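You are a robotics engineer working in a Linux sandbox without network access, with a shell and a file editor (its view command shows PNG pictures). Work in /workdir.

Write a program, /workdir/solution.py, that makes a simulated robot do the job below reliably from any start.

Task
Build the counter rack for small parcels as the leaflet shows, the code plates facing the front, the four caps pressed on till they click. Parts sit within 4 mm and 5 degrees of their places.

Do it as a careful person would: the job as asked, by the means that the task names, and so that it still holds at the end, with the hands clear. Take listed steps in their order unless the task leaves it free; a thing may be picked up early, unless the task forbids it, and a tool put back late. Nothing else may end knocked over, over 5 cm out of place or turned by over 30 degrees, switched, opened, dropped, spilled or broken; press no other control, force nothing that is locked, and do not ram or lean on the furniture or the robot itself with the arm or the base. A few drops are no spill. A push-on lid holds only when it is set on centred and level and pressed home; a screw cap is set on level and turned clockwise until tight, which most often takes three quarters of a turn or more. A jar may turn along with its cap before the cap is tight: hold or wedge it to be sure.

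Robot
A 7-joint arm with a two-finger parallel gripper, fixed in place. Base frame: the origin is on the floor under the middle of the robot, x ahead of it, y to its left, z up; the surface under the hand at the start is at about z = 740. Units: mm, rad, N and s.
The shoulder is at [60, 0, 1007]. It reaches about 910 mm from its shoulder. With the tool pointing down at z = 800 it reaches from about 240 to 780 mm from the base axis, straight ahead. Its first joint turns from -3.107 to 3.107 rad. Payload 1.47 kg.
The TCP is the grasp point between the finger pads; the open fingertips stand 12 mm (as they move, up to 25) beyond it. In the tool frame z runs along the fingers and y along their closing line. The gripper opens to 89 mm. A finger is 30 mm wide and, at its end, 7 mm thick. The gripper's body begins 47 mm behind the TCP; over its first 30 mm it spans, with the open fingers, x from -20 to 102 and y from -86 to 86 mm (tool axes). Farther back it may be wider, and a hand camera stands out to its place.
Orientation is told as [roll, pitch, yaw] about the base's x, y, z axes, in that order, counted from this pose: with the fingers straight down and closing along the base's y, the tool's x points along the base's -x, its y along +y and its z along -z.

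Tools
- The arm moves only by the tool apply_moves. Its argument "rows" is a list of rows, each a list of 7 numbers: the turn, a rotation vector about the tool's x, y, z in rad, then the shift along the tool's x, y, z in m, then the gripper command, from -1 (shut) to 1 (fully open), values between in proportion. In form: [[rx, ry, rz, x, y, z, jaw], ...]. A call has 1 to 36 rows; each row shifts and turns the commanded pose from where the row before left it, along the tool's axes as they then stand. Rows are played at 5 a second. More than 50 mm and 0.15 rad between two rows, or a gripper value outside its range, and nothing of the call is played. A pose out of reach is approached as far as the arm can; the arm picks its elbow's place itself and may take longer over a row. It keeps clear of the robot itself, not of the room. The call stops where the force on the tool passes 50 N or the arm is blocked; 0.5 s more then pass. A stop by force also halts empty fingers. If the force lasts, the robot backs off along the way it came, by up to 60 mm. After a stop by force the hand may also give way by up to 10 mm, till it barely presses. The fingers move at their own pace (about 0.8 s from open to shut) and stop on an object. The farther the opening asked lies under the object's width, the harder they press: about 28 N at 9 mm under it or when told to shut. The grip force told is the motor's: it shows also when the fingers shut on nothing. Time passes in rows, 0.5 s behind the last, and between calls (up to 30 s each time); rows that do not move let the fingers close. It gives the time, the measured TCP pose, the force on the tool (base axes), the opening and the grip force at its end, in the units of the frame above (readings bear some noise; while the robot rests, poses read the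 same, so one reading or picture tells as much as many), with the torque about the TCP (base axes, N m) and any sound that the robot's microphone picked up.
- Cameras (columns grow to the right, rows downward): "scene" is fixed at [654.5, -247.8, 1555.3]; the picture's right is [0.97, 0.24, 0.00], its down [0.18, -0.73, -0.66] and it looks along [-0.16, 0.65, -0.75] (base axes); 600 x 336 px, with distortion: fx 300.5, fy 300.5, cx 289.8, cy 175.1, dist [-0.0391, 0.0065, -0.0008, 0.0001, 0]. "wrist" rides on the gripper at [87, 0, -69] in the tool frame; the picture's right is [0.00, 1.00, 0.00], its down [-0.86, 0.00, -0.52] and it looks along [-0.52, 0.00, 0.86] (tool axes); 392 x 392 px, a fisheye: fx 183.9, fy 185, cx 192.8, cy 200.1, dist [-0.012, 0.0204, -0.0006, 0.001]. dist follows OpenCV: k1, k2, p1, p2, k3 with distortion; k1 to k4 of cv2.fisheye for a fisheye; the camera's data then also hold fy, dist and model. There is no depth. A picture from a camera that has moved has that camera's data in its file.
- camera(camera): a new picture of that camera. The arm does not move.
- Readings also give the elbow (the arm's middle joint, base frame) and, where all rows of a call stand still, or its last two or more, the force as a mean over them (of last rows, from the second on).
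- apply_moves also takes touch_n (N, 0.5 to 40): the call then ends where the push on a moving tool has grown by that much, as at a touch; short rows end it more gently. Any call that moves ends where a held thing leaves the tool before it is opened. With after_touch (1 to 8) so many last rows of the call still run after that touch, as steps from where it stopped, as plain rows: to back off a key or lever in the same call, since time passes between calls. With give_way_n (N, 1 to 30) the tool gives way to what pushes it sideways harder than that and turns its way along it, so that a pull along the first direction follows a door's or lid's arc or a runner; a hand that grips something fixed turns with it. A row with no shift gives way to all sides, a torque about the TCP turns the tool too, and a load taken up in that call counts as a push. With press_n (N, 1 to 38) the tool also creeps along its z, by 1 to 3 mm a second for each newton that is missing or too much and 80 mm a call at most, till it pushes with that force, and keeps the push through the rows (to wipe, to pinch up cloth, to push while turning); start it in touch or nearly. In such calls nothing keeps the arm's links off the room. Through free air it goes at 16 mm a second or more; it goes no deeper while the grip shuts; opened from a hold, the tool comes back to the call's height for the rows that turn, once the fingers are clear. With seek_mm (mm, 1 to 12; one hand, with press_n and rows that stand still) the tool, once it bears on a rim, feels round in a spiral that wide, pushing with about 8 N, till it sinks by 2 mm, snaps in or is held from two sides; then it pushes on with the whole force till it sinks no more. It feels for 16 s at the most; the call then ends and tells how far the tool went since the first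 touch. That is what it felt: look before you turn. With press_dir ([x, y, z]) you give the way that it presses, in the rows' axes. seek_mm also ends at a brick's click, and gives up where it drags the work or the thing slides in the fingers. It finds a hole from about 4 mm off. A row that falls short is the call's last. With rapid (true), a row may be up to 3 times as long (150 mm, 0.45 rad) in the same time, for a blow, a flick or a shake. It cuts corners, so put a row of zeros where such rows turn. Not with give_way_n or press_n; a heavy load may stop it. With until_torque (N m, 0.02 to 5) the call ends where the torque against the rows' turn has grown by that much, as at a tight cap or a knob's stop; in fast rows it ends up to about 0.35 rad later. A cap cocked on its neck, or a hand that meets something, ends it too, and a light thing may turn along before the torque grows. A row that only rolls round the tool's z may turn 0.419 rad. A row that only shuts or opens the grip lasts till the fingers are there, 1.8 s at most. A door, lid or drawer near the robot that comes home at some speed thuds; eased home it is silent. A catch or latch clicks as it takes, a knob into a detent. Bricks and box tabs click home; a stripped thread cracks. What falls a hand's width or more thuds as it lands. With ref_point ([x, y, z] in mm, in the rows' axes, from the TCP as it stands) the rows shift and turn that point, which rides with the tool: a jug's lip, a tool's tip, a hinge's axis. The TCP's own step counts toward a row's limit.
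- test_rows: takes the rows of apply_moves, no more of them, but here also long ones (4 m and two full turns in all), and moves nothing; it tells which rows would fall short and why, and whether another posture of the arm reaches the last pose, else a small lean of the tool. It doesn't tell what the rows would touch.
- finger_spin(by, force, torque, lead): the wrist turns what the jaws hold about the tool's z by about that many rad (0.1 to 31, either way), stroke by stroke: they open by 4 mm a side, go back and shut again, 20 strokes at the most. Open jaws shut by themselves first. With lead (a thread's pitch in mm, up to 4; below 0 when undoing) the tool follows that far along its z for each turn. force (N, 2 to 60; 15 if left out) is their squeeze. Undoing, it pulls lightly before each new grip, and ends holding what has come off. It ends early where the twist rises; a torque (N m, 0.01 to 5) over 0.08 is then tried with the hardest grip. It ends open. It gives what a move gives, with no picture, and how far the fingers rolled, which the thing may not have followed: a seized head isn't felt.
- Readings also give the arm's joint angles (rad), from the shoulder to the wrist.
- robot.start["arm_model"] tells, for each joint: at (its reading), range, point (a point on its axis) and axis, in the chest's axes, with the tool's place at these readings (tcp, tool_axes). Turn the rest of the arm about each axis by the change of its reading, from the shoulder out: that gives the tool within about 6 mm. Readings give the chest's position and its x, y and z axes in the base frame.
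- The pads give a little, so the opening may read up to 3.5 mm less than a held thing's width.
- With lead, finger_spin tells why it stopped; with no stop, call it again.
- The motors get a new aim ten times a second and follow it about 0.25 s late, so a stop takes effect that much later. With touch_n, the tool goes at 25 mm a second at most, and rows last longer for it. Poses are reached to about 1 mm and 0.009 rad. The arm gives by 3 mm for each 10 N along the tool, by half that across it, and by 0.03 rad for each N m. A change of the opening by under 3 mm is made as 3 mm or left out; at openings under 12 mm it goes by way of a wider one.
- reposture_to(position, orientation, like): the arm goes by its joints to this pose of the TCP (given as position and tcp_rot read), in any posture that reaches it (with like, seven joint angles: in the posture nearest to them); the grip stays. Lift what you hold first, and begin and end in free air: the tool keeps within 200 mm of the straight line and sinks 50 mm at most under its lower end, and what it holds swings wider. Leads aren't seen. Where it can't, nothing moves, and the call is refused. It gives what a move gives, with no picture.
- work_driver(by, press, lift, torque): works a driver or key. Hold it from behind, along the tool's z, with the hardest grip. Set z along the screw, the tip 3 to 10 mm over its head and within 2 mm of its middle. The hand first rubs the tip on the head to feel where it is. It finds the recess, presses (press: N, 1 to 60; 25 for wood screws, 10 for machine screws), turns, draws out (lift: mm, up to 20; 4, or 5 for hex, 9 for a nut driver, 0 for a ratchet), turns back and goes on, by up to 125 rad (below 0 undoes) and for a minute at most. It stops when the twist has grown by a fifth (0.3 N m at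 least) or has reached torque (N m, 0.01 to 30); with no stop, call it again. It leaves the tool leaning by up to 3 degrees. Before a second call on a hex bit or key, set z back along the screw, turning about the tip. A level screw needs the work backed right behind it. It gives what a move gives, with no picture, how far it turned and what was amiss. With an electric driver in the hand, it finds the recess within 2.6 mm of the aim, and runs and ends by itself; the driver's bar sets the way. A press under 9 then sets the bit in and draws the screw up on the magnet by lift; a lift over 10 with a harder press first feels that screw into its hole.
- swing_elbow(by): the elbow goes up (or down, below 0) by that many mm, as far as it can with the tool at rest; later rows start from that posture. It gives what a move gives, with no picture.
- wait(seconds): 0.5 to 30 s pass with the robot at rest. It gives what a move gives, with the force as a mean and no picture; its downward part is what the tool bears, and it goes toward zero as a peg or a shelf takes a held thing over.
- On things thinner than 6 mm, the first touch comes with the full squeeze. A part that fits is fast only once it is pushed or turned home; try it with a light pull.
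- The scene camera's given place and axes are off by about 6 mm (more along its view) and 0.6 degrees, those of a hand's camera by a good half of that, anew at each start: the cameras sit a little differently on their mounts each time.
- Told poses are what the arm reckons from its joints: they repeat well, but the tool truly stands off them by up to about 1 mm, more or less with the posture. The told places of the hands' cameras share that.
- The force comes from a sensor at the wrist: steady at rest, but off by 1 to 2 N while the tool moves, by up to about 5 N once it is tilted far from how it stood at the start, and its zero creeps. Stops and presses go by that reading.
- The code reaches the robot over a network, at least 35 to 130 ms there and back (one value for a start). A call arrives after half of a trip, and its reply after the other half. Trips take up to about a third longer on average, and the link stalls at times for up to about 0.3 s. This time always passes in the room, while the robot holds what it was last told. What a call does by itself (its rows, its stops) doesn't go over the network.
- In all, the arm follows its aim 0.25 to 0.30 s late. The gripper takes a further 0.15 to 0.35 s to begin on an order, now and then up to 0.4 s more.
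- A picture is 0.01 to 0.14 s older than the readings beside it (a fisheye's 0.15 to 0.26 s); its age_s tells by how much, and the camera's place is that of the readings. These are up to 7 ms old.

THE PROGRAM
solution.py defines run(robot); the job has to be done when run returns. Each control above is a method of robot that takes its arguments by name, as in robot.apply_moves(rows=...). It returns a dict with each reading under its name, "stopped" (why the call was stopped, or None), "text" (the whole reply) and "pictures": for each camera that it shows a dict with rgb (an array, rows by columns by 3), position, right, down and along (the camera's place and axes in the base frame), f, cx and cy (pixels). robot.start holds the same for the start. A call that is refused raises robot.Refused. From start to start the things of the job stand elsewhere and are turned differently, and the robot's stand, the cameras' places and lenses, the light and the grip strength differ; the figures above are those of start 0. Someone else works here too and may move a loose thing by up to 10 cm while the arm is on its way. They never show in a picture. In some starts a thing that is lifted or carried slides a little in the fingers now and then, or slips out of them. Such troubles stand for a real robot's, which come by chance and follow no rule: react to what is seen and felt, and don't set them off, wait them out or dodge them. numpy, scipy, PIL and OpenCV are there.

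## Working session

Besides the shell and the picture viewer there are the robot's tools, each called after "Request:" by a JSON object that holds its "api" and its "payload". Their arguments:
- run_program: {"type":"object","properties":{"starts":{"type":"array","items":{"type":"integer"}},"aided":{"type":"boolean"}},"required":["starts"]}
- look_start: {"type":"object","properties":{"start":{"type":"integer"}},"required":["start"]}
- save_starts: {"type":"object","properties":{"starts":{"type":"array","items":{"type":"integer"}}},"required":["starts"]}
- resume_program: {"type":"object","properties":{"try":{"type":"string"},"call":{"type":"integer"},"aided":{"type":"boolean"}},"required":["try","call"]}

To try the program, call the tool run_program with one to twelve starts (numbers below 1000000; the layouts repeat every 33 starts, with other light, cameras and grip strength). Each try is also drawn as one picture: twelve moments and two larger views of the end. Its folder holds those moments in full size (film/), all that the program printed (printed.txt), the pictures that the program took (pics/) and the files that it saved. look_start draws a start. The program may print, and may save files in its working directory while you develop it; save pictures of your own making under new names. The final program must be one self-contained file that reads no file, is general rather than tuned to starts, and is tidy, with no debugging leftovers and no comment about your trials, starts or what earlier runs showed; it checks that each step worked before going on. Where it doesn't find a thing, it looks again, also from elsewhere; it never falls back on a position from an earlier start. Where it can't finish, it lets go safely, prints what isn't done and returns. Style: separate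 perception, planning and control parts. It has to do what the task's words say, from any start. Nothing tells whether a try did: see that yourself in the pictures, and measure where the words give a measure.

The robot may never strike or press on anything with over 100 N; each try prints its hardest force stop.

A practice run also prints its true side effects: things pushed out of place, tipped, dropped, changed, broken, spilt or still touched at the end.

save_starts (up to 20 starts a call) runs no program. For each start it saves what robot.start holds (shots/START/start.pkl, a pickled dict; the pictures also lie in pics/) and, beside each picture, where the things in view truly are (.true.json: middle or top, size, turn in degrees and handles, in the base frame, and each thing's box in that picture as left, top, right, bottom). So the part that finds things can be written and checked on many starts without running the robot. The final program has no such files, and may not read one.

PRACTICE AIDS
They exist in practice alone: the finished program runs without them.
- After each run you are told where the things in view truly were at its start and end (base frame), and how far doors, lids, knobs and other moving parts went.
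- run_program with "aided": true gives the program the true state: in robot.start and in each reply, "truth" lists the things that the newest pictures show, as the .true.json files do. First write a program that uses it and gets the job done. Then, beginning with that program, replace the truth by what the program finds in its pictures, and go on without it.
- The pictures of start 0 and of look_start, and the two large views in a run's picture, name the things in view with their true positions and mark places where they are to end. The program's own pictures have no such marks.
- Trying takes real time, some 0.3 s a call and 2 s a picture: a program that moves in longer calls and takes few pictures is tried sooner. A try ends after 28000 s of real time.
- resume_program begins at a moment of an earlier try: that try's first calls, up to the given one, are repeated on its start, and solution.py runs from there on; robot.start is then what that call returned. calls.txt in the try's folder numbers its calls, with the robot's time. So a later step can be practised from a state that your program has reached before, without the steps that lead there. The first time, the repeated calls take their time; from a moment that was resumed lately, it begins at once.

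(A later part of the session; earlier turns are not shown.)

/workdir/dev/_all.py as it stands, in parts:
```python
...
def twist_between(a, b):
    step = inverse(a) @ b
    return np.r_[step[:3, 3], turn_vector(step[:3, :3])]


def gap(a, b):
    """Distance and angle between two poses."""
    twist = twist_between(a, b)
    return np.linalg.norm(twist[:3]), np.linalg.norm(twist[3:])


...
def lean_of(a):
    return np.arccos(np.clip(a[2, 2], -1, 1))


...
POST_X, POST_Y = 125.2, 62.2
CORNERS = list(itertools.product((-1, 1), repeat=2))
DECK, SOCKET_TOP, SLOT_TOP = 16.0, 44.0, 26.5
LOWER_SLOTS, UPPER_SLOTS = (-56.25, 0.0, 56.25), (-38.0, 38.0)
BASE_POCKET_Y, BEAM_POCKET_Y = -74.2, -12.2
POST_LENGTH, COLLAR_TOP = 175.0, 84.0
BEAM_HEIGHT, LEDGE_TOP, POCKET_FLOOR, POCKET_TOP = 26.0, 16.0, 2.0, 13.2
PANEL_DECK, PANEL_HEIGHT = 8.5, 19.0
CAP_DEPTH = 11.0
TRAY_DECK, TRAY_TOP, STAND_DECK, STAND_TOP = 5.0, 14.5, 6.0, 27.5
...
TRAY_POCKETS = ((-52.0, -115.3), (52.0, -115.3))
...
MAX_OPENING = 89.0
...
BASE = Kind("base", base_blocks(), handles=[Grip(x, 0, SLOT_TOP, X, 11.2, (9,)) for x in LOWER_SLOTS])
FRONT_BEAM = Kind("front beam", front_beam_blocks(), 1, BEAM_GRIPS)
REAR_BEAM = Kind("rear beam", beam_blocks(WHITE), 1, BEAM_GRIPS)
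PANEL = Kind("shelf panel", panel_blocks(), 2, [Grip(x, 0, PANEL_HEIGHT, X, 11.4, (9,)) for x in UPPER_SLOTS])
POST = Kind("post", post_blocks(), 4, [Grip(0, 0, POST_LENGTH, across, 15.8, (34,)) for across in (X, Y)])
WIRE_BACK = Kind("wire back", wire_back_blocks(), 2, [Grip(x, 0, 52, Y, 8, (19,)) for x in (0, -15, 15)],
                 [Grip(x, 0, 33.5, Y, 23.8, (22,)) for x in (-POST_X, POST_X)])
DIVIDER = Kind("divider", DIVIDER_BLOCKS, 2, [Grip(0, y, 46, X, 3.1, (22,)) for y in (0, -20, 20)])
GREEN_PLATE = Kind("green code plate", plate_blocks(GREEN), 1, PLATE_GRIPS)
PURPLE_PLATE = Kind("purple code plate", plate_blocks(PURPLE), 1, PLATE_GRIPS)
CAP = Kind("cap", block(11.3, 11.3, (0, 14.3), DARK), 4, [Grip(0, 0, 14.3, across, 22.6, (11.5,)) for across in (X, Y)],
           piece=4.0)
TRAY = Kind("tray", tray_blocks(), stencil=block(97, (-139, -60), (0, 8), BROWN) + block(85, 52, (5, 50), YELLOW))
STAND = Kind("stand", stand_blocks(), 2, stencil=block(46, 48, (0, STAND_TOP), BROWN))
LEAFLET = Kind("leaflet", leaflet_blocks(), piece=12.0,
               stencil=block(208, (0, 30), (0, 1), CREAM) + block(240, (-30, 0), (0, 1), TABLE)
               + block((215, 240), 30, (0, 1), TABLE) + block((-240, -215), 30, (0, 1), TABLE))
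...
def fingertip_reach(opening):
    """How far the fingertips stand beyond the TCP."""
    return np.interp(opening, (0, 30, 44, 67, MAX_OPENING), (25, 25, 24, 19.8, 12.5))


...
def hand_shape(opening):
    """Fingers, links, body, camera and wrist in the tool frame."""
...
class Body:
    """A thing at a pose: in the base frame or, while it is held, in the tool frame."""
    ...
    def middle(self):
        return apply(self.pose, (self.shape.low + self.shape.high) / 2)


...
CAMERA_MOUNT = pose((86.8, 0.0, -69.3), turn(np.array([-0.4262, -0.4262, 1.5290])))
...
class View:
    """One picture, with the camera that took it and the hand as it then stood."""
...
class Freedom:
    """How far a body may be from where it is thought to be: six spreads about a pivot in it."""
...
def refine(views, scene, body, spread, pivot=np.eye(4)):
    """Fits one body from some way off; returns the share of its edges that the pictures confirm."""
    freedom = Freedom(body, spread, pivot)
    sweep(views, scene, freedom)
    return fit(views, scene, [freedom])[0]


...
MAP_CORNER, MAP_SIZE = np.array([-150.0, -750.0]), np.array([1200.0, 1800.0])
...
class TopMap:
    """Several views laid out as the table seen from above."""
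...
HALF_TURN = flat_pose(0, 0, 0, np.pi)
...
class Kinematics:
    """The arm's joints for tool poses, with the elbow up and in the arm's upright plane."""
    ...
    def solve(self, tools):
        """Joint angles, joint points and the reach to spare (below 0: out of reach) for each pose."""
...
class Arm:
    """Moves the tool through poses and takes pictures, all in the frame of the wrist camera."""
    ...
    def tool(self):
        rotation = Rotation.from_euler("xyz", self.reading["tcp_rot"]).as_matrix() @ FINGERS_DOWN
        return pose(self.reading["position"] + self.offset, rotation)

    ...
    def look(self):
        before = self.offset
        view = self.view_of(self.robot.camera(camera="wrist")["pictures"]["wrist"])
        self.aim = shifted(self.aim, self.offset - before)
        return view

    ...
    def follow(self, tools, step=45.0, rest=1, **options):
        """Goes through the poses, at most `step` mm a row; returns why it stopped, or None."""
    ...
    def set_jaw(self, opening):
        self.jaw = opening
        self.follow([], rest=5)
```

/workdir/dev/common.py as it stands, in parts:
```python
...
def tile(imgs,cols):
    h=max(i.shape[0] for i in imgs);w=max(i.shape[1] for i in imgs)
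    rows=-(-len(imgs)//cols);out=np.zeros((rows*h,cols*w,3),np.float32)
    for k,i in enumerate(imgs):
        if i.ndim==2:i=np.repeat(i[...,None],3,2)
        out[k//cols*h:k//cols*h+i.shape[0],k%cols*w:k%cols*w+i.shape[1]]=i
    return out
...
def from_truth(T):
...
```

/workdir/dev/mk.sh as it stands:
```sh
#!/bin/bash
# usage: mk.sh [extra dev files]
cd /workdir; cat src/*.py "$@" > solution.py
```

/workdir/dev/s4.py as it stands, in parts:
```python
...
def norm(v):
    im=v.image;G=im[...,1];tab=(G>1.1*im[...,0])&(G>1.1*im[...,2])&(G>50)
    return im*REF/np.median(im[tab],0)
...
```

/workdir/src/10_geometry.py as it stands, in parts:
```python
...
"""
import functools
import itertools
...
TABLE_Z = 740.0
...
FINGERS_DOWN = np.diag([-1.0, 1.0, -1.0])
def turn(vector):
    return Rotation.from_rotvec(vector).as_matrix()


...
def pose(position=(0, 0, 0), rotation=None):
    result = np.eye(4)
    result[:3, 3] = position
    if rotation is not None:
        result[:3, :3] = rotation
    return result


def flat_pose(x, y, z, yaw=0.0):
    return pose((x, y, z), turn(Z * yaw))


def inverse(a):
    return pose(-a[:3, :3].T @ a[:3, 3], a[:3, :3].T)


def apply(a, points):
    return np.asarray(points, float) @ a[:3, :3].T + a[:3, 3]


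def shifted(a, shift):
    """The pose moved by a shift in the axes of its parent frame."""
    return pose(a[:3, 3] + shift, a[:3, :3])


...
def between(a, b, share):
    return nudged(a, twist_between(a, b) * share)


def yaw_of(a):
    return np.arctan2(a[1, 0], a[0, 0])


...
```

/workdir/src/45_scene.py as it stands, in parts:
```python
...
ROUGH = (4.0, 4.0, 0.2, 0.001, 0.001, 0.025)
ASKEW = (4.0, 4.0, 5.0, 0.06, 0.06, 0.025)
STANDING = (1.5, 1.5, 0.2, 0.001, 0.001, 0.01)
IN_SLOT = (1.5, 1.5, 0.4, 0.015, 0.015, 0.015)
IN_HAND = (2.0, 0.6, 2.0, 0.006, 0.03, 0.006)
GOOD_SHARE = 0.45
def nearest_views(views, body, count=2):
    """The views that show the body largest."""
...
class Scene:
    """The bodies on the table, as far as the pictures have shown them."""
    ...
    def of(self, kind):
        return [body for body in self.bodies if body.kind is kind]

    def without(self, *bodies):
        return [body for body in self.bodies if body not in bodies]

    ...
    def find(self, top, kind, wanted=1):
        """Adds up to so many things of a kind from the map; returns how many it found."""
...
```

```bash
cd /workdir; cat > src/55_steps.py <<'EOF'
# ======================================================================================
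# Planning: the leaflet's steps
# ======================================================================================


class Step:
    """One part of the rack: its seat in the base's frame, and the steps whose parts carry it.

    `entry` is how far above its seat the part first meets what guides it.
    """

    def __init__(self, kind, seat, entry, supports=()):
        self.kind, self.seat, self.entry, self.supports = kind, pose(seat), entry, supports
        self.part, self.symmetry = None, np.eye(4)

    def target(self, base):
        """The seat in the base frame, carried along with its supports as they truly stand."""
        seat = base.pose @ self.seat
        if not self.supports:
            return seat
        ought, stand = [], []
        for step in self.supports:
            low, high = step.kind.shape.low, step.kind.shape.high
            anchors = [(x, y, high[2]) for x in (low[0], high[0]) for y in (low[1], high[1])]
            ought += list(apply(base.pose @ step.seat, anchors))
            stand += list(apply(step.part.pose @ inverse(step.symmetry), anchors))
        ought, stand = np.array(ought), np.array(stand)
        a, b = ((points - points.mean(0)) @ [1, 1j, 0] for points in (ought, stand))
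        return flat_pose(*stand.mean(0), np.angle(np.vdot(a, b))) @ shifted(seat, -ought.mean(0))


def leaflet_steps():
    beam_z = DECK + COLLAR_TOP
    shelf_z, top_z = beam_z + LEDGE_TOP, DECK + POST_LENGTH
    lower = [Step(GREEN_PLATE, (0, BASE_POCKET_Y, DECK), 10)]
    lower += [Step(DIVIDER, (x, 0, DECK), SLOT_TOP - DECK) for x in LOWER_SLOTS]
    posts = {(i, j): Step(POST, (i * POST_X, j * POST_Y, DECK), SOCKET_TOP - DECK) for i, j in CORNERS}
    front_posts, rear_posts = ([posts[i, j] for i in (-1, 1)] for j in (-1, 1))
    front = Step(FRONT_BEAM, (0, -POST_Y, beam_z), top_z - beam_z, front_posts)
    rear = Step(REAR_BEAM, (0, POST_Y, beam_z), top_z - beam_z, rear_posts)
    rear.seat = rear.seat @ HALF_TURN
    panel = Step(PANEL, (0, 0, shelf_z), BEAM_HEIGHT - LEDGE_TOP, [front, rear])
    upper = [Step(PURPLE_PLATE, (0, BEAM_POCKET_Y - POST_Y, beam_z + POCKET_FLOOR), POCKET_TOP - POCKET_FLOOR, [front])]
    upper += [Step(DIVIDER, (x, 0, shelf_z + PANEL_DECK), PANEL_HEIGHT - PANEL_DECK, [panel]) for x in UPPER_SLOTS]
    back = Step(WIRE_BACK, (0, POST_Y, beam_z + BEAM_HEIGHT), top_z - beam_z - BEAM_HEIGHT, rear_posts)
    caps = [Step(CAP, (i * POST_X, j * POST_Y, top_z - CAP_DEPTH), CAP_DEPTH, [posts[i, j]]) for i, j in CORNERS]
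    return [*lower, *posts.values(), front, rear, panel, *upper, back, *caps]


EOF
cat > src/60_planner.py <<'EOF'
# ======================================================================================
# Planning: grasps and routes
# ======================================================================================


class Relief:
    """The height of the highest thing over each spot, with everything widened by a margin."""

    CELL = 2.0

    def __init__(self, bodies, margin, floor=TABLE_Z):
        self.top = np.full((MAP_SIZE[::-1] / self.CELL).astype(int), floor, np.float32)
        blocks = [corners for body in bodies if not body.held for corners in apply(body.pose, body.shape.corners)]
        for corners in sorted(blocks, key=lambda corners: corners[:, 2].max()):
            cells = np.rint((corners[:, :2] - MAP_CORNER) / self.CELL).astype(np.int32)
            cv2.fillConvexPoly(self.top, cv2.convexHull(cells), max(floor, corners[:, 2].max()))
        size = 2 * int(margin / self.CELL) + 1
        self.top = cv2.dilate(self.top, cv2.getStructuringElement(cv2.MORPH_ELLIPSE, (size, size)))

    def clearance(self, tools, points=np.zeros((1, 3))):
        """The least height over the relief of points that ride on each of the tool poses."""
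        tools = np.reshape(tools, (-1, 4, 4)).astype(np.float32)
        x, y, z = (tools[:, :3, :3] @ points.T.astype(np.float32) + tools[:, :3, 3:]).transpose(1, 0, 2)
        columns = np.rint((x - MAP_CORNER[0]) / self.CELL).astype(int).clip(0, self.top.shape[1] - 1)
        rows = np.rint((y - MAP_CORNER[1]) / self.CELL).astype(int).clip(0, self.top.shape[0] - 1)
        return float((z - self.top[rows, columns]).min())

    def lifted(self, tool, points, room):
        """The tool pose raised, if need be, until the points have that much room under them."""
        return shifted(tool, Z * max(0.0, room - self.clearance(tool, points)))


class Grasp:
    """One way to hold a part: a grip, taken so deep, from one side, with the hand tilted along the pads."""

    def __init__(self, grip, depth, flip, tilt):
        self.grip, self.depth, self.tilt = grip, depth, tilt
        self.pads = grip.at @ flat_pose(0, 0, -depth / 2, flip)
        beyond = (depth / 2 - 15 * abs(np.sin(tilt))) / np.cos(tilt)
        self.tool = self.pads @ pose(rotation=turn(Y * tilt) @ FINGERS_DOWN) @ pose(Z * (beyond - fingertip_reach(0)))
        self.opening = self.release = self.symmetry = None

    def withdrawn(self, at, room):
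        """The tool drawn back along its fingers from a part at that pose, till they are clear of its top."""
        return at @ self.tool @ pose(-Z * (self.depth + room) / np.cos(self.tilt))


class Planner:
    """Chooses grasps and routes that are within reach and keep clear of the scene."""

    TILTS = np.radians([0, 10, -10, 20, -20, 30, -30, 40, -40, 50, -50])
    HOVER = 45.0

    def __init__(self, kinematics):
        self.kinematics = kinematics

    def strain(self, tools):
        """A cost for each pose that grows towards the arm's limits, and is infinite beyond them."""
        tools = np.asarray(tools)
        joints, _, spare = self.kinematics.solve(tools.reshape(-1, 4, 4))
        roll = np.abs(joints[:, 6])
        cost = (30 - spare).clip(0) / 20 + 3 * (roll - 2.2).clip(0)
        return np.where((spare > 4) & (roll < 2.75), cost, np.inf).reshape(tools.shape[:-2])

    @staticmethod
    def widest_opening(grasp, at, relief):
        """How far the fingers can open round a part at that pose and still come and go; None: not at all."""
        way = [between(at @ grasp.tool, grasp.withdrawn(at, 25), share) for share in (0, 0.25, 0.5, 1)]
        for room in (22, 15, 9):
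            opening = round(grasp.grip.width + room)
            if relief.clearance(way, hand_shape(opening).skin) > 1:
                return opening
        return None

    def grasp(self, part, grips, goals, rise, bodies):
        """The cost and the best grasp to take the part to one of the goals, which it enters from `rise` above."""
        others = [body for body in bodies if body is not part]
        tight = Relief(others, 2)
        lift = Relief(others, 8).lifted(part.pose, part.shape.skin, 10)
        grasps = [Grasp(grip, depth, flip, tilt) for grip in grips for depth in grip.depths
                  for flip in (0, np.pi) for tilt in self.TILTS]
        taking = self.strain([[part.pose @ g.tool, lift @ g.tool, g.withdrawn(part.pose, self.HOVER)] for g in grasps])
        setting = self.strain([[[goal @ g.tool, shifted(goal, Z * rise) @ g.tool] for goal in goals] for g in grasps])
        own = np.array([3 * abs(g.tilt) + (g.grip.depths[0] - g.depth) / 10
                        + np.linalg.norm(g.grip.at[:2, 3]) / 30 for g in grasps])
        swing = np.array([[abs(self.state(goal @ g.tool)[3] - self.state(part.pose @ g.tool)[3]) for goal in goals]
                          for g in grasps])
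        costs = (own + taking.max(1))[:, None] + setting.max(2) + 0.15 * swing
        best = np.inf, None
        for i, j in zip(*np.unravel_index(costs.argsort(None), costs.shape)):
            if costs[i, j] >= best[0]:
                break
            grasp = copy.copy(grasps[i])
            grasp.opening = self.widest_opening(grasp, part.pose, tight)
            grasp.release = grasp.opening and self.widest_opening(grasp, goals[j], tight)
            if grasp.release:
                grasp.symmetry = inverse(goals[0]) @ goals[j]
                cost = costs[i, j] + (22 + grasp.grip.width - grasp.opening) / 12
                best = min(best, (cost, grasp), key=lambda entry: entry[0])
        return best

    def state(self, tool):
        """Bearing, radius and height about the shoulder; the hand's yaw from that bearing, its pitch and roll."""
        bearing = self.kinematics.bearing(tool)
        yaw, pitch, roll = Rotation.from_matrix(tool[:3, :3] @ FINGERS_DOWN).as_euler("ZYX")
        radius = np.linalg.norm((tool[:3, 3] - self.kinematics.shoulder)[:2])
        return np.array([bearing, radius, tool[2, 3], (yaw - bearing) % (2 * np.pi), pitch, roll])

    def tools(self, states):
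        bearing, radius, height, yaw, pitch, roll = np.atleast_2d(states).T
        tools = np.tile(np.eye(4), (len(bearing), 1, 1))
        tools[:, :3, :3] = Rotation.from_euler("ZYX", np.c_[yaw + bearing, pitch, roll]).as_matrix() @ FINGERS_DOWN
        tools[:, :3, 3] = np.c_[radius * np.cos(bearing), radius * np.sin(bearing), height]
        tools[:, :2, 3] += self.kinematics.shoulder[:2]
        return tools

    @staticmethod
    def length(a, b):
        """The way between two states in mm, a turn counting as the way made in the same time."""
        step = b - a
        shift = np.linalg.norm([step[0] * max(a[1], b[1]), step[1], step[2]])
        return max(shift, 300 * np.linalg.norm([step[0] + step[3], step[4], step[5]]))

    def leg(self, a, b, step):
        return self.tools(np.linspace(a, b, int(self.length(a, b) / step) + 2))

    def passable(self, a, b, relief, points, room):
        """Whether a leg is in reach and clear; a plumb leg is as clear as its lower end."""
        plumb = np.allclose(np.delete(a, 2), np.delete(b, 2))
        if not plumb and relief.clearance(self.leg(a, b, 16), points) < room:
            return False
        joints, links, spare = self.kinematics.solve(self.leg(a, b, 60))
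        forearm = np.linspace(links[:, 3], links[:, 4], 6).reshape(-1, 3)
        return spare.min() > 2 and np.abs(joints[:, 6]).max() < 2.95 and relief.clearance(np.eye(4), forearm) > 60

    def route(self, start, goal, bodies, points):
        """Legs of tool poses from start to goal for a hand made of these points, or None."""
        ends = self.state(start), self.state(goal)
        vias = [[np.r_[end[0], end[1] - inward, height, end[3:]] for inward in (0, 50, 110, 180, 260)
                 for height in [end[2], end[2] + 15] + [h for h in range(860, 1160, 35) if h > end[2] + 20]
                 if inward == 0 or end[1] - inward > 300] for end in ends]
        pairs = sorted(itertools.product(*(range(len(v)) for v in vias)), key=lambda pair: sum(
            self.length(a, b) for a, b in itertools.pairwise([ends[0], vias[0][pair[0]], vias[1][pair[1]], ends[1]])))
        for margin in (24, 12, 4):
            relief = Relief(bodies, margin, TABLE_Z + 2.2 * margin)
            room = 0.6 * margin

            @functools.cache
            def usable(side, index):
                via = vias[side][index]
                return (relief.clearance(self.tools(via), points) >= room
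                        and self.passable(ends[side], via, relief, points, room))

            for i, j in pairs:
                if usable(0, i) and usable(1, j) and self.passable(vias[0][i], vias[1][j], relief, points, room):
                    corners = [ends[0], vias[0][i], vias[1][j], ends[1]]
                    return [list(self.leg(a, b, 16 + margin)[1:]) for a, b in itertools.pairwise(corners)
                            if self.length(a, b) > 0.1]
        return None


EOF
sed -i 's/^import functools/import copy\nimport functools/' src/10_geometry.py
cat > dev/p1.py <<'EOF'
exec(open('/workdir/dev/common.py').read())
def truth_scene(n):
    st=pickle.load(open(f'/workdir/shots/{n}/start.pkl','rb'))
    T=json.load(open(f'/workdir/shots/{n}/pics/000_scene.true.json'))['things']
    B=from_truth(T);base=[b for b in B if b.kind is BASE][0]
    D=[b for b in B if b.kind is DIVIDER];P=[b for b in B if b.kind is POST]
    yaw=yaw_of(D[0].pose)
    if len(D)==5:
        c=np.mean([b.pose[:3,3] for b in D],0);B.append(Body(TRAY,flat_pose(c[0],c[1],740,yaw)))
    if len(P)==4:
        c=np.mean([b.pose[:3,3] for b in P],0);B.append(Body(STAND,flat_pose(c[0],c[1],740,yaw)))
    G=[b for b in B if b.kind is GREEN_PLATE]
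    if len(G)==2:
        G.sort(key=lambda b:b.pose[:3,3]@turn(Z*yaw)[:,0]);G[1].kind=PURPLE_PLATE
    return st,B,base
if __name__=='__main__':
  for n in ([int(a) for a in sys.argv[1:]] or range(33)):
    st,B,base=truth_scene(n);pl=Planner(Kinematics(st));t=time.time()
    loose=[b for b in B];line=f'{n:2d} '
    for s in leaflet_steps():
        cand=[b for b in loose if b.kind is s.kind]
        seat=base.pose@s.seat
        if not cand:
            p=Body(s.kind,base.pose@flat_pose(0,-250,0));cand=[p];B.append(p);loose.append(p)
        p=min(cand,key=lambda b:np.linalg.norm(b.middle[:2]))
        rise=Relief([b for b in B if b is not p],8).lifted(seat,p.shape.skin,8)[2,3]-seat[2,3]
        c,g=pl.grasp(p,s.kind.grips,[seat@k for k in s.kind.symmetries],rise,B)
        line+=s.kind.name[:2]+(f'{np.degrees(abs(g.tilt)):.0f}/{c:.1f} ' if g else ' XXXX ')
        loose.remove(p);p.pose=seat
    print(line,round(time.time()-t,1))
EOF
python dev/p1.py
```

```text
 0 gr0/0.1 di0/0.1 di0/0.1 di0/0.1 po0/-0.0 po0/0.1 po10/0.6 po10/0.6 fr0/-0.0 re0/0.4 sh0/1.5 pu0/0.8 di0/0.1 di10/0.6 wi40/2.8 ca0/-0.0 ca0/0.0 ca0/0.0 ca0/0.0  1.3
 1 gr0/0.1 di0/0.1 di0/0.4 di10/0.6 po10/0.5 po20/1.0 po20/1.1 po20/1.1 fr0/0.4 re XXXX sh0/1.5 pu0/0.8 di10/0.6 di20/1.1 wi XXXX ca0/-0.0 ca20/1.0 ca0/0.0 ca10/0.5  1.3
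 2 gr0/0.0 di0/0.1 di0/0.2 di10/0.6 po0/0.0 po0/0.0 po10/0.6 po10/0.6 fr0/-0.0 re XXXX sh0/1.4 pu0/0.8 di10/0.8 di20/1.1 wi0/0.3 ca0/0.0 ca0/0.0 ca0/-0.0 ca10/0.5  1.2
 3 gr0/0.1 di0/0.1 di0/0.1 di0/0.1 po0/0.0 po0/0.0 po0/0.1 po0/0.1 fr0/0.0 re0/0.0 sh0/1.4 pu0/0.8 di0/0.4 di10/0.6 wi0/0.0 ca0/0.0 ca0/0.0 ca0/-0.0 ca0/-0.0  1.2
 4 gr0/0.1 di0/0.1 di0/0.1 di0/0.1 po0/0.0 po0/0.0 po0/0.1 po0/0.4 fr0/0.0 re XXXX sh0/1.4 pu0/0.8 di0/0.1 di0/0.1 wi0/0.2 ca0/0.0 ca0/0.0 ca0/0.0 ca0/-0.0  1.3
 5 gr0/0.1 di0/0.1 di0/0.1 di0/0.1 po0/-0.0 po10/0.5 po10/0.6 po10/0.6 fr0/0.0 re XXXX sh0/1.5 pu0/0.8 di0/0.1 di10/0.6 wi0/0.7 ca0/0.0 ca10/0.5 ca0/0.0 ca10/0.5  1.4
 6 gr0/0.4 di0/0.1 di0/0.1 di0/0.1 po0/0.1 po10/0.6 po10/0.5 po20/1.0 fr0/0.5 re0/0.5 sh0/1.5 pu0/1.1 di0/0.1 di0/0.1 wi0/0.3 ca30/2.7 ca30/2.7 ca30/2.7 ca30/2.7  1.3
 7 gr0/0.0 di0/0.1 di0/0.0 di0/0.0 po10/0.5 po10/0.6 po20/1.1 po20/1.1 fr0/-0.0 re0/0.9 sh0/1.4 pu0/0.8 di0/0.1 di0/0.1 wi30/4.3 ca0/-0.0 ca10/0.5 ca0/0.0 ca10/0.5  1.3
 8 gr0/0.0 di0/0.1 di0/0.1 di0/0.0 po0/0.0 po10/0.5 po10/0.6 po10/0.8 fr0/0.0 re10/1.7 sh0/1.4 pu0/0.8 di10/0.6 di10/0.6 wi20/2.4 ca0/0.0 ca10/0.5 ca0/-0.0 ca10/0.8  1.3
 9 gr0/0.1 di0/0.1 di0/0.1 di0/0.1 po0/-0.0 po0/0.0 po10/0.6 po10/0.6 fr0/0.0 re XXXX sh0/1.4 pu0/0.8 di10/0.6 di10/0.6 wi0/0.1 ca0/0.0 ca0/0.0 ca0/-0.0 ca0/0.1  1.3
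10 gr0/0.0 di0/0.0 di0/0.0 di0/0.0 po0/0.0 po0/0.0 po0/0.4 po10/0.6 fr0/0.0 re20/1.9 sh0/1.4 pu0/0.8 di0/0.1 di0/0.1 wi0/0.1 ca0/0.0 ca0/0.0 ca0/-0.0 ca0/-0.0  1.2
11 gr0/0.1 di0/0.1 di0/0.1 di0/0.1 po0/-0.0 po10/0.5 po10/0.6 po10/0.6 fr0/-0.0 re0/0.7 sh0/1.4 pu0/0.8 di0/0.1 di10/0.6 wi20/2.5 ca0/-0.0 ca10/0.5 ca0/0.0 ca10/0.5  1.3
12 gr0/0.0 di0/0.1 di0/0.1 di0/0.0 po0/0.0 po0/0.1 po10/0.6 po10/0.6 fr0/-0.0 re XXXX sh0/1.5 pu0/0.8 di0/0.1 di10/0.6 wi10/1.1 ca0/0.0 ca0/0.2 ca0/-0.0 ca10/0.5  1.4
13 gr0/0.1 di0/0.1 di0/0.1 di0/0.1 po0/-0.0 po0/0.1 po10/0.6 po10/0.6 fr0/-0.0 re XXXX sh0/1.5 pu0/0.8 di0/0.1 di10/0.6 wi10/1.0 ca0/-0.0 ca0/-0.0 ca0/0.0 ca0/0.0  1.3
14 gr0/0.1 di0/0.1 di0/0.1 di0/0.1 po0/-0.0 po0/0.5 po10/0.6 po10/0.6 fr0/0.0 re0/0.0 sh0/1.5 pu0/0.8 di0/0.1 di10/0.6 wi0/0.5 ca0/-0.0 ca10/0.5 ca0/0.0 ca0/0.0  1.3
15 gr0/0.1 di0/0.1 di0/0.1 di0/0.1 po0/-0.0 po0/0.0 po0/0.1 po0/0.1 fr0/0.0 re0/-0.0 sh0/1.5 pu0/0.8 di0/0.1 di0/0.2 wi10/0.7 ca0/0.0 ca0/-0.0 ca0/0.0 ca0/0.0  1.3
16 gr0/0.1 di0/0.1 di0/0.1 di0/0.1 po0/-0.0 po0/0.0 po0/0.1 po0/0.1 fr0/0.4 re10/0.5 sh0/1.4 pu0/0.8 di0/0.1 di0/0.1 wi0/0.2 ca0/0.0 ca0/0.0 ca0/0.0 ca0/-0.0  1.3
17 gr0/0.1 di0/0.1 di0/0.1 di0/0.1 po0/-0.0 po0/0.0 po0/0.3 po10/0.6 fr0/0.0 re XXXX sh0/1.4 pu0/0.8 di0/0.1 di0/0.1 wi0/0.1 ca0/-0.0 ca0/-0.0 ca0/0.0 ca0/0.0  1.3
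18 gr0/0.1 di0/0.1 di0/0.1 di10/0.6 po0/0.0 po0/0.0 po0/0.1 po0/0.1 fr0/-0.0 re XXXX sh0/1.4 pu0/0.8 di10/0.6 di20/1.1 wi10/0.7 ca0/0.0 ca0/0.0 ca0/-0.0 ca0/-0.0  1.2
19 gr0/0.1 di0/0.1 di0/0.1 di0/0.1 po0/-0.0 po0/0.0 po0/0.1 po0/0.1 fr0/0.0 re0/0.0 sh0/1.4 pu0/0.8 di0/0.1 di0/0.1 wi0/0.1 ca0/0.0 ca0/-0.0 ca0/0.0 ca0/0.0  1.5
20 gr0/0.4 di0/0.0 di0/0.2 di10/0.6 po10/0.6 po0/0.1 po10/0.5 po10/0.6 fr0/0.1 re0/0.4 sh0/1.4 pu0/1.1 di10/0.8 di20/1.1 wi20/1.3 ca30/2.7 ca30/2.7 ca30/2.7 ca30/2.7  1.3
21 gr0/0.1 di0/0.1 di0/0.1 di0/0.1 po0/-0.0 po0/0.0 po0/0.3 po10/0.6 fr0/0.5 re10/0.5 sh0/1.4 pu0/0.8 di0/0.1 di0/0.1 wi10/0.9 ca0/-0.0 ca0/-0.0 ca0/0.0 ca0/0.0  1.3
22 gr0/0.1 di0/0.1 di0/0.1 di0/0.1 po0/-0.0 po10/0.5 po10/0.6 po10/0.6 fr0/0.0 re0/0.0 sh0/1.5 pu0/0.8 di0/0.1 di10/0.6 wi10/0.8 ca0/-0.0 ca10/0.5 ca0/0.0 ca0/0.0  1.2
23 gr0/0.0 di0/0.1 di0/0.1 di10/0.6 po0/0.0 po0/0.0 po0/0.1 po10/0.6 fr0/0.0 re0/0.4 sh0/1.4 pu0/0.8 di10/0.6 di20/1.1 wi10/0.8 ca0/0.0 ca0/0.0 ca0/-0.0 ca10/0.5  1.2
24 gr0/0.4 di0/0.0 di0/0.1 di0/0.1 po0/0.1 po0/0.1 po10/0.5 po10/0.5 fr0/0.5 re0/0.4 sh0/1.5 pu0/1.1 di10/0.6 di10/0.6 wi0/0.2 ca30/1.8 ca30/1.8 ca30/1.8 ca30/1.8  1.4
25 gr XXXX di0/0.1 di0/0.1 di0/0.2 po10/0.9 po10/0.6 po20/1.0 po20/1.0 fr XXXX re0/0.0 sh0/1.3 pu XXXX di10/0.6 di10/0.6 wi40/2.3 ca XXXX ca XXXX ca XXXX ca XXXX  1.7
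26 gr0/0.0 di0/0.1 di0/0.1 di0/0.0 po0/0.0 po0/0.0 po0/0.1 po0/0.4 fr0/-0.0 re XXXX sh0/1.4 pu0/0.8 di0/0.1 di0/0.1 wi0/0.1 ca0/0.0 ca0/0.0 ca0/-0.0 ca0/-0.0  1.4
27 gr0/0.0 di0/0.1 di0/0.0 di0/0.0 po0/0.0 po0/0.0 po10/0.6 po10/0.6 fr0/-0.0 re XXXX sh0/1.4 pu0/0.8 di10/0.6 di10/0.6 wi XXXX ca0/0.0 ca0/0.0 ca0/-0.0 ca0/0.3  1.4
28 gr0/0.0 di0/0.0 di0/0.0 di0/0.0 po0/0.0 po0/0.3 po10/0.6 po10/0.6 fr0/0.4 re0/0.4 sh0/1.4 pu0/0.7 di0/0.1 di0/0.0 wi20/1.2 ca0/0.0 ca0/0.0 ca0/-0.0 ca0/-0.0  1.3
29 gr0/0.1 di0/0.1 di0/0.1 di0/0.1 po0/-0.0 po0/0.1 po10/0.6 po10/0.6 fr0/-0.0 re0/0.8 sh0/1.5 pu0/0.8 di0/0.1 di10/0.6 wi30/2.0 ca0/-0.0 ca0/0.0 ca0/0.0 ca0/-0.0  1.2
30 gr0/0.4 di0/0.0 di0/0.0 di0/0.1 po10/0.6 po0/0.2 po10/0.5 po10/0.6 fr0/0.4 re0/0.4 sh0/1.4 pu0/1.1 di0/0.0 di10/0.6 wi0/0.1 ca30/2.3 ca30/2.3 ca30/2.3 ca30/2.3  1.3
31 gr0/0.1 di0/0.1 di0/0.1 di0/0.1 po0/-0.0 po0/0.0 po10/0.6 po10/0.6 fr0/0.0 re10/1.4 sh0/1.4 pu0/0.8 di10/0.6 di10/0.6 wi0/0.1 ca0/0.0 ca0/0.0 ca0/-0.0 ca0/-0.0  1.2
32 gr0/0.0 di0/0.1 di0/0.2 di10/0.6 po0/0.0 po0/0.0 po10/0.6 po10/0.9 fr0/0.0 re0/1.0 sh0/1.4 pu0/0.8 di10/0.8 di20/1.1 wi10/1.5 ca0/0.0 ca0/0.1 ca0/-0.0 ca10/0.8  1.3
```

```bash
cd /workdir; python - <<'EOF'
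s=open('src/55_steps.py').read()
s=s.replace("*posts.values(), front, rear, panel","*posts.values(), rear, front, panel")
open('src/55_steps.py','w').write(s)
s=open('src/60_planner.py').read()
s=s.replace('''    def withdrawn(self, at, room):''','''    def fouls(self, shape):
        """Whether the hand, behind its fingers, would meet the part."""
        skin = hand_shape(30).skin
        points = apply(self.tool, skin[skin[:, 2] < -35])
        return ((points > shape.low - 6) & (points < shape.high + 6)).all(1).any()

    def withdrawn(self, at, room):''')
s=s.replace('''                  for flip in (0, np.pi) for tilt in self.TILTS]
''','''                  for flip in (0, np.pi) for tilt in self.TILTS]
        grasps = [grasp for grasp in grasps if not grasp.fouls(part.shape)]
''')
open('src/60_planner.py','w').write(s)
EOF
cat > src/80_job.py <<'EOF'
# ======================================================================================
# Control: the job
# ======================================================================================


class Trouble(Exception):
    """A step did not go as planned."""


class Job:
    """Builds the rack, step by step."""

    def __init__(self, robot):
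        self.arm = Arm(robot)
        self.planner = Planner(Kinematics(robot.start))
        self.scene = Scene()
        self.steps = leaflet_steps()
        self.base = self.held = self.grasp = None

    # ---- moving -------------------------------------------------------------------------

    def hand_points(self):
        points = hand_shape(round(max(self.arm.opening, self.arm.jaw))).skin
        return np.r_[points, apply(self.held.pose, self.held.shape.skin)] if self.held else points

    def move(self, tools, **options):
        stopped = self.arm.follow(tools, **options)
        if stopped:
            raise Trouble(f"the arm was stopped: {stopped}")

    def travel(self, goal):
        legs = self.planner.route(self.arm.aim, goal, self.scene.bodies, self.hand_points())
        if legs is None:
            raise Trouble("no free way")
        self.move([tool for leg in legs for tool in leg + leg[-1:]])

    def look_from(self, tool):
        self.travel(tool)
        return self.arm.look()

    # ---- finding ------------------------------------------------------------------------

    def overview(self):
        """Pictures straight down from an arc over the table."""
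        bearings = np.radians([-28, 2, 32, 60, 88])
        if self.planner.kinematics.bearing(self.arm.aim) > bearings[2]:
            bearings = bearings[::-1]
        views = []
        for bearing in bearings:
            tool = self.planner.tools([bearing, 500, 1150, np.pi / 2, 0.54, 0])[0]
            views.append(self.look_from(tool @ pose(-CAMERA_MOUNT[:3, 3])))
        return views

    def survey(self):
        scene = self.scene
        self.arm.set_jaw(MAX_OPENING)
        top = TopMap(self.overview())
        scene.table = top.table
        for kind in (BASE, LEAFLET, TRAY, STAND):
            if not scene.find(top, kind):
                raise Trouble(f"the {kind.name} was not found")
        self.base = scene.of(BASE)[0]
        views = self.calibrate(top.views)
        scene.bodies = [self.base]
        top = TopMap(views, scene.table)
        for kind in (LEAFLET, TRAY, PANEL, FRONT_BEAM, REAR_BEAM, WIRE_BACK, STAND):
            if not scene.find(top, kind):
                raise Trouble(f"the {kind.name} was not found")
        scene.find(top, CAP, 4)
        tray = scene.of(TRAY)[0]
        for kind, (x, y) in zip((GREEN_PLATE, PURPLE_PLATE), TRAY_POCKETS):
            scene.bodies.append(Body(kind, tray.pose @ flat_pose(x, y, TRAY_DECK)))

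    def calibrate(self, overview):
        """Looks at the base from all round to learn the camera's mount and which side is the front."""
        bearing, radius = self.planner.state(self.base.pose @ pose(rotation=FINGERS_DOWN))[:2]
        relief, views = Relief(self.scene.bodies, 26), []
        for yaw in (-2.3, -0.8, 0.8, 2.3):
            tool = self.planner.tools([bearing, min(radius, 620), 860, np.pi + yaw, 0, 0])[0]
            views.append(self.look_from(relief.lifted(tool, self.hand_points(), 16)))
        around = self.scene.without(self.base)
        calibrate(views + nearest_views(overview, self.base), around, self.base)
        sides = [Body(BASE, self.base.pose @ side) for side in (np.eye(4), HALF_TURN)]
        self.base.pose = max(sides, key=lambda side: fit(views, around, [Freedom(side, STANDING)])[0]).pose
        if calibrate(views + nearest_views(overview, self.base), around, self.base) < GOOD_SHARE:
            raise Trouble("the base is not where it was seen")
        return overview + views

    # ---- one part -----------------------------------------------------------------------

    def seated(self):
        return [step.part for step in self.steps if step.part]

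    def rise(self, part, seat):
        """How far over its seat the part is clear of everything."""
        return 6 - Relief(self.scene.without(part), 8).clearance(seat, part.shape.skin)

    def plan(self, part, step):
        seat = step.target(self.base)
        goals = [seat @ symmetry for symmetry in part.kind.symmetries]
        return self.planner.grasp(part, part.kind.grips, goals, self.rise(part, seat), self.scene.bodies)

    def choose(self, step):
        loose = [part for part in self.scene.of(step.kind) if part not in self.seated()]
        if not loose:
            raise Trouble(f"no {step.kind.name} is left")
        return min(loose, key=lambda part: self.plan(part, step)[0] + np.linalg.norm(part.middle - self.base.middle) / 500)

    def take(self, part, step):
        arm = self.arm
        for _ in range(3):
            grasp = self.plan(part, step)[1]
            if grasp is None:
                raise Trouble(f"the {part.kind.name} cannot be gripped where it is")
            before = part.pose
            arm.jaw = grasp.opening
            view = self.look_from(grasp.withdrawn(part.pose, Planner.HOVER))
            spread = ASKEW if part.kind is PANEL else IN_SLOT if part.pose[2, 3] > TABLE_Z + 3 else ROUGH
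            if refine([view], self.scene.bodies, part, spread) < GOOD_SHARE:
                raise Trouble(f"the {part.kind.name} is not where it was seen")
            distance, angle = gap(before, part.pose)
            if distance < 5 and angle < 0.06:
                break
        goal = part.pose @ grasp.tool
        self.move([grasp.withdrawn(part.pose, 8)], step=20)
        if arm.follow([goal], step=5, touch_n=5) and gap(arm.tool, goal)[0] > 3.5:
            raise Trouble(f"the fingers met something on the way to the {part.kind.name}")
        arm.set_jaw(0)
        if abs(arm.opening - grasp.grip.width + 1) > 3.5:
            raise Trouble(f"the {part.kind.name} is not between the fingers")
        lift = self.rise(part, part.pose) + 4
        part.pose, part.held = inverse(arm.tool) @ part.pose, True
        self.held, self.grasp = part, grasp
        self.move([shifted(arm.aim, Z * lift)], step=12)

    def align(self, step, views):
        """Fits the rack and the held part in the pictures; returns the tool pose that seats the part."""
        part, bodies = self.held, self.scene.bodies
        before = self.base.pose
        share = refine(views, bodies, self.base, STANDING)
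        for seated in self.seated():
            seated.pose = self.base.pose @ inverse(before) @ seated.pose
        if share < GOOD_SHARE:
            raise Trouble("the base is not where it was seen")
        if step.supports:
            fit(views, bodies, [Freedom(self.base, SETTLED)] + [Freedom(s.part, SEATED) for s in step.supports])
        pads = pose(self.grasp.pads[:3, 3], self.grasp.tool[:3, :3])
        if refine(views[-1:], bodies, part, IN_HAND, pads) < 0.3:
            raise Trouble(f"the {part.kind.name} is not seen in the hand")
        return step.target(self.base) @ self.grasp.symmetry @ inverse(part.pose)

    def put(self, step):
        arm, part = self.arm, self.held
        seat = step.target(self.base) @ self.grasp.symmetry
        goal, rise = seat @ inverse(part.pose), self.rise(part, seat)
        aside = goal[:3, 1] * -np.sign(goal[:2, 1] @ goal[:2, 3]) * 30
        above = Relief(self.scene.bodies, 12).lifted(shifted(goal, Z * rise + aside), self.hand_points(), 12)
        views = [self.look_from(above)]
        goal = self.align(step, views)
        self.move([shifted(goal, Z * (above[2, 3] - goal[2, 3])), shifted(goal, Z * rise)], step=15)
        for offset in ((0, 0), (0, 0), (0, 1.2), (0, -1.2), (1.5, 0), (-1.5, 0)):
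            if arm.tool[2, 3] - goal[2, 3] > step.entry + 10:
                arm.follow([shifted(goal, Z * (step.entry + 6))], step=5, touch_n=4)
            goal = self.align(step, views + [arm.look()]) @ pose((*offset, 0))
            self.move([shifted(goal, Z * (step.entry + 4))], step=6)
            if self.lower(step, goal):
                break
            self.move([shifted(arm.aim, Z * (goal[2, 3] + step.entry + 6 - arm.aim[2, 3]))], step=10)
        else:
            raise Trouble(f"the {part.kind.name} does not go into its place")
        self.let_go(step)

    def lower(self, step, goal):
        """Lowers the held part to its seat by feel; returns whether it got there."""
        arm = self.arm
        arm.heard = ""
        arm.follow([shifted(goal, -Z * 5)], step=4, touch_n=4)
        height = arm.tool[2, 3] - goal[2, 3]
        if step.kind is CAP and height < 6:
            arm.follow([shifted(goal, -Z * 25)], step=2, touch_n=22)
            return "snap" in arm.heard
        return height < 3

    def let_go(self, step):
        arm, part, grasp = self.arm, self.held, self.grasp
        arm.jaw = grasp.release
        part.pose, part.held, self.held = arm.tool @ part.pose, False, None
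        step.part, step.symmetry = part, grasp.symmetry
        arm.set_jaw(grasp.release)
        self.move([arm.aim @ pose(-Z * (grasp.depth + 25) / np.cos(grasp.tilt))], step=15)
        view = arm.look()
        shares = fit([view], self.scene.bodies, [Freedom(part, SEATED), Freedom(self.base, SETTLED)])
        distance, angle = gap(self.base.pose @ step.seat @ step.symmetry, part.pose)
        if shares[0] < 0.3 or distance > 4 or angle > 0.08:
            raise Trouble(f"the {part.kind.name} does not sit in its place")

    def run(self):
        self.survey()
        for step in self.steps:
            part = self.choose(step)
            self.take(part, step)
            self.put(step)
        self.travel(self.planner.tools([0.7, 380, 1080, np.pi, 0, 0])[0])


def run(robot):
    Job(robot).run()
EOF
sed -i 's/^STANDING = .*/STANDING = (1.5, 1.5, 0.5, 0.001, 0.001, 0.008)\nSETTLED = (0.3, 0.3, 0.3, 0.001, 0.001, 0.002)\nSEATED = (1.0, 1.0, 0.7, 0.008, 0.008, 0.008)/' src/45_scene.py
cat > dev/dbg.py <<'EOF'


# ---- development hooks ----
import pickle as _pickle, traceback as _tb, time as _time
np.set_printoptions(precision=1,suppress=True,linewidth=200)
_LOG=[];_FITS=[];_G={}
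def _p(*a):
    _LOG.append(f"[{len(_G['rec'].log)-1:3d} {_G['job'].arm.reading.get('clock',0):5.0f}] "+' '.join(str(x) for x in a))
class _Rec:
    def __init__(s,robot): s._r=robot;s.start=robot.start;s.Refused=robot.Refused;s.log=[('start',{},robot.start)]
    def __getattr__(s,name):
        f=getattr(s._r,name)
        def call(**kw):
            r=f(**kw);s.log.append((name,kw,r));return r
        return call
def _tw(t): return '('+' '.join(f'{v:.1f}' for v in t[:3])+' | '+' '.join(f'{v:.1f}' for v in np.degrees(t[3:]))+')'
_fit=fit
def fit(views,scene,freedoms,*a,**k):
    r=_fit(views,scene,freedoms,*a,**k)
    if _G.get('verbose'):
        _FITS.append(([(v.index,round(v.opening)) for v in views],[(b.kind.name,b.pose,b.held) for b in list(dict.fromkeys([f.body for f in freedoms]+list(scene)))],len(freedoms),views[0].mount.copy()))
        _p(f'  fit#{len(_FITS)-1}',*[f"{f.body.kind.name}{'*'*f.body.held} {s:.2f} {_tw(f.twist)};" for f,s in zip(freedoms,r)])
    return r
_vi=View.__init__
def _vinit(s,picture,opening,mount):
    _vi(s,picture,opening,mount);s.index=len(_G['rec'].log)-1;s.opening=opening
View.__init__=_vinit
_follow=Arm.follow
def _fol(s,tools,**k):
    r=_follow(s,tools,**k)
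    if _G.get('verbose') and (r or 'touch_n' in k):
        _p('  follow',k,'stop:',str(r)[:90],'left',_tw(twist_between(tools[-1],s.tool)) if len(tools) else '','F',s.force,'w',s.opening,s.reading.get('heard',''))
    return r
Arm.follow=_fol
def _wrap(cls,name,after):
    f=getattr(cls,name)
    def g(s,*a,**k):
        r=f(s,*a,**k);after(s,r,*a,**k);return r
    setattr(cls,name,g)
def _aft_survey(s,r):
    _G['verbose']=True;_p('mount',_tw(s.arm.mount),'offset',s.arm.offset)
    for b in s.scene.bodies:
        if b.kind not in(DIVIDER,POST): _p('   ',b.kind.name,b.middle,round(np.degrees(yaw_of(b.pose)),1),round(np.degrees(lean_of(b.pose)),1))
_wrap(Job,'survey',_aft_survey)
_wrap(Job,'take',lambda s,r,*a,**k:_p('TOOK',s.held.kind.name,'tilt',round(np.degrees(s.grasp.tilt)),'depth',s.grasp.depth,'open',s.grasp.opening,'w',s.arm.opening,'F',s.arm.force,'q',np.array(s.arm.reading['joint angles'])[[2,6]]))
_wrap(Job,'lower',lambda s,r,step,goal:_p('LOWER',step.kind.name,r,'height %.1f'%(s.arm.tool[2,3]-goal[2,3]),'z in base %.1f'%(inverse(s.base.pose)@s.arm.tool@s.held.pose)[2,3],'q',np.array(s.arm.reading['joint angles'])[[2,6]],s.arm.heard.strip()))
_wrap(Job,'let_go',lambda s,r,step:_p('SEATED',step.kind.name,_tw(twist_between(s.base.pose@step.seat,step.part.pose@inverse(step.symmetry)))))
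_ti=Trouble.__init__
def _tinit(s,*a):
    _ti(s,*a);_p('TROUBLE',*a);_G.setdefault('troubles',[]).append(str(a[0])[:70])
Trouble.__init__=_tinit
_ji=Job.__init__
def _jinit(s,robot):
    _G['job']=s;_ji(s,robot)
Job.__init__=_jinit
_run=run
def run(robot):
    _G['rec']=rec=_Rec(robot);t=_time.process_time()
    try: _run(rec)
    except Exception as e:
        _LOG.append(_tb.format_exc());print('EXC',repr(e)[:200])
    j=_G['job']
    print('seated',sum(bool(s.part) for s in j.steps),'calls',len(rec.log),'cpu',round(_time.process_time()-t),'troubles',_G.get('troubles',[])[:6])
    open('log.txt','w').write('\n'.join(_LOG)+'\n')
    _pickle.dump(rec.log,open('log.pkl','wb'));_pickle.dump(_FITS,open('fits.pkl','wb'))
EOF
dev/mk.sh dev/dbg.py; python -c "import solution"
```

```text
(no output)
```

Request:
{"api": "run_program", "payload": {"starts": [0]}}

```text
start 0: the program ran to its end; ended at 100 s after 46 calls; force stops 0; side effects: rack plate low is still touched; picture: runs/010_start0/film.png
truly, at the start (base frame, mm): rack base middle [470.0, 412.0, 762.0], turned -47.0 degrees; rack post middle [343.0, 644.0, 833.0], turned -45.0 degrees; rack post middle [380.0, 607.0, 833.0], turned -45.0 degrees; rack post middle [303.0, 605.0, 833.0], turned -45.0 degrees; rack post middle [340.0, 568.0, 833.0], turned -45.0 degrees; front beam middle [316.0, 242.0, 753.0], turned -51.0 degrees; rear beam middle [371.0, 281.0, 753.0], turned -44.0 degrees; shelf panel middle [178.0, 525.0, 764.0], turned 45.0 degrees; wire back middle [282.0, 821.0, 766.0], turned 61.0 degrees; shelf divider middle [628.0, 277.0, 768.0], turned -45.0 degrees; shelf divider middle [656.0, 249.0, 768.0], turned -45.0 degrees; shelf divider middle [684.0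, 221.0, 768.0], turned -45.0 degrees; shelf divider middle [713.0, 192.0, 768.0], turned -45.0 degrees; shelf divider middle [741.0, 164.0, 768.0], turned -45.0 degrees; code plate middle [566.0, 176.0, 763.0], turned -45.0 degrees; code plate middle [640.0, 103.0, 763.0], turned -45.0 degrees
truly, at the end (base frame, mm): rack base middle [470.0, 412.0, 762.0], turned -47.0 degrees; rack post middle [380.0, 607.0, 833.0], turned -45.0 degrees; front beam middle [316.0, 242.0, 753.0], turned -51.0 degrees; rear beam middle [371.0, 281.0, 753.0], turned -44.0 degrees; shelf panel middle [178.0, 525.0, 764.0], turned 45.0 degrees; wire back middle [282.0, 821.0, 766.0], turned 61.0 degrees; shelf divider middle [628.0, 277.0, 768.0], turned -45.0 degrees; shelf divider middle [656.0, 249.0, 768.0], turned -45.0 degrees; shelf divider middle [684.0, 221.0, 768.0], turned -45.0 degrees; shelf divider middle [713.0, 192.0, 768.0], turned -45.0 degrees; shelf divider middle [741.0, 164.0, 768.0], turned -45.0 degrees; code plate middle [416.0, 366.0, 788.0], turned -47.0 degrees; code plate middle [640.0, 103.0, 763.0], turned -45.0 degrees; post cap middle [488.0, 161.0, 747.0], turned -50.0 degrees; post cap middle [471.0, 79.0, 747.0], turned -65.0 degrees; post cap middle [606.0, 47.0, 747.0], turned -58.0 degrees
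EXC Trouble('the green code plate is not seen in the hand')
seated 0 calls 47 cpu 30 troubles ['the green code plate is not seen in the hand']
```

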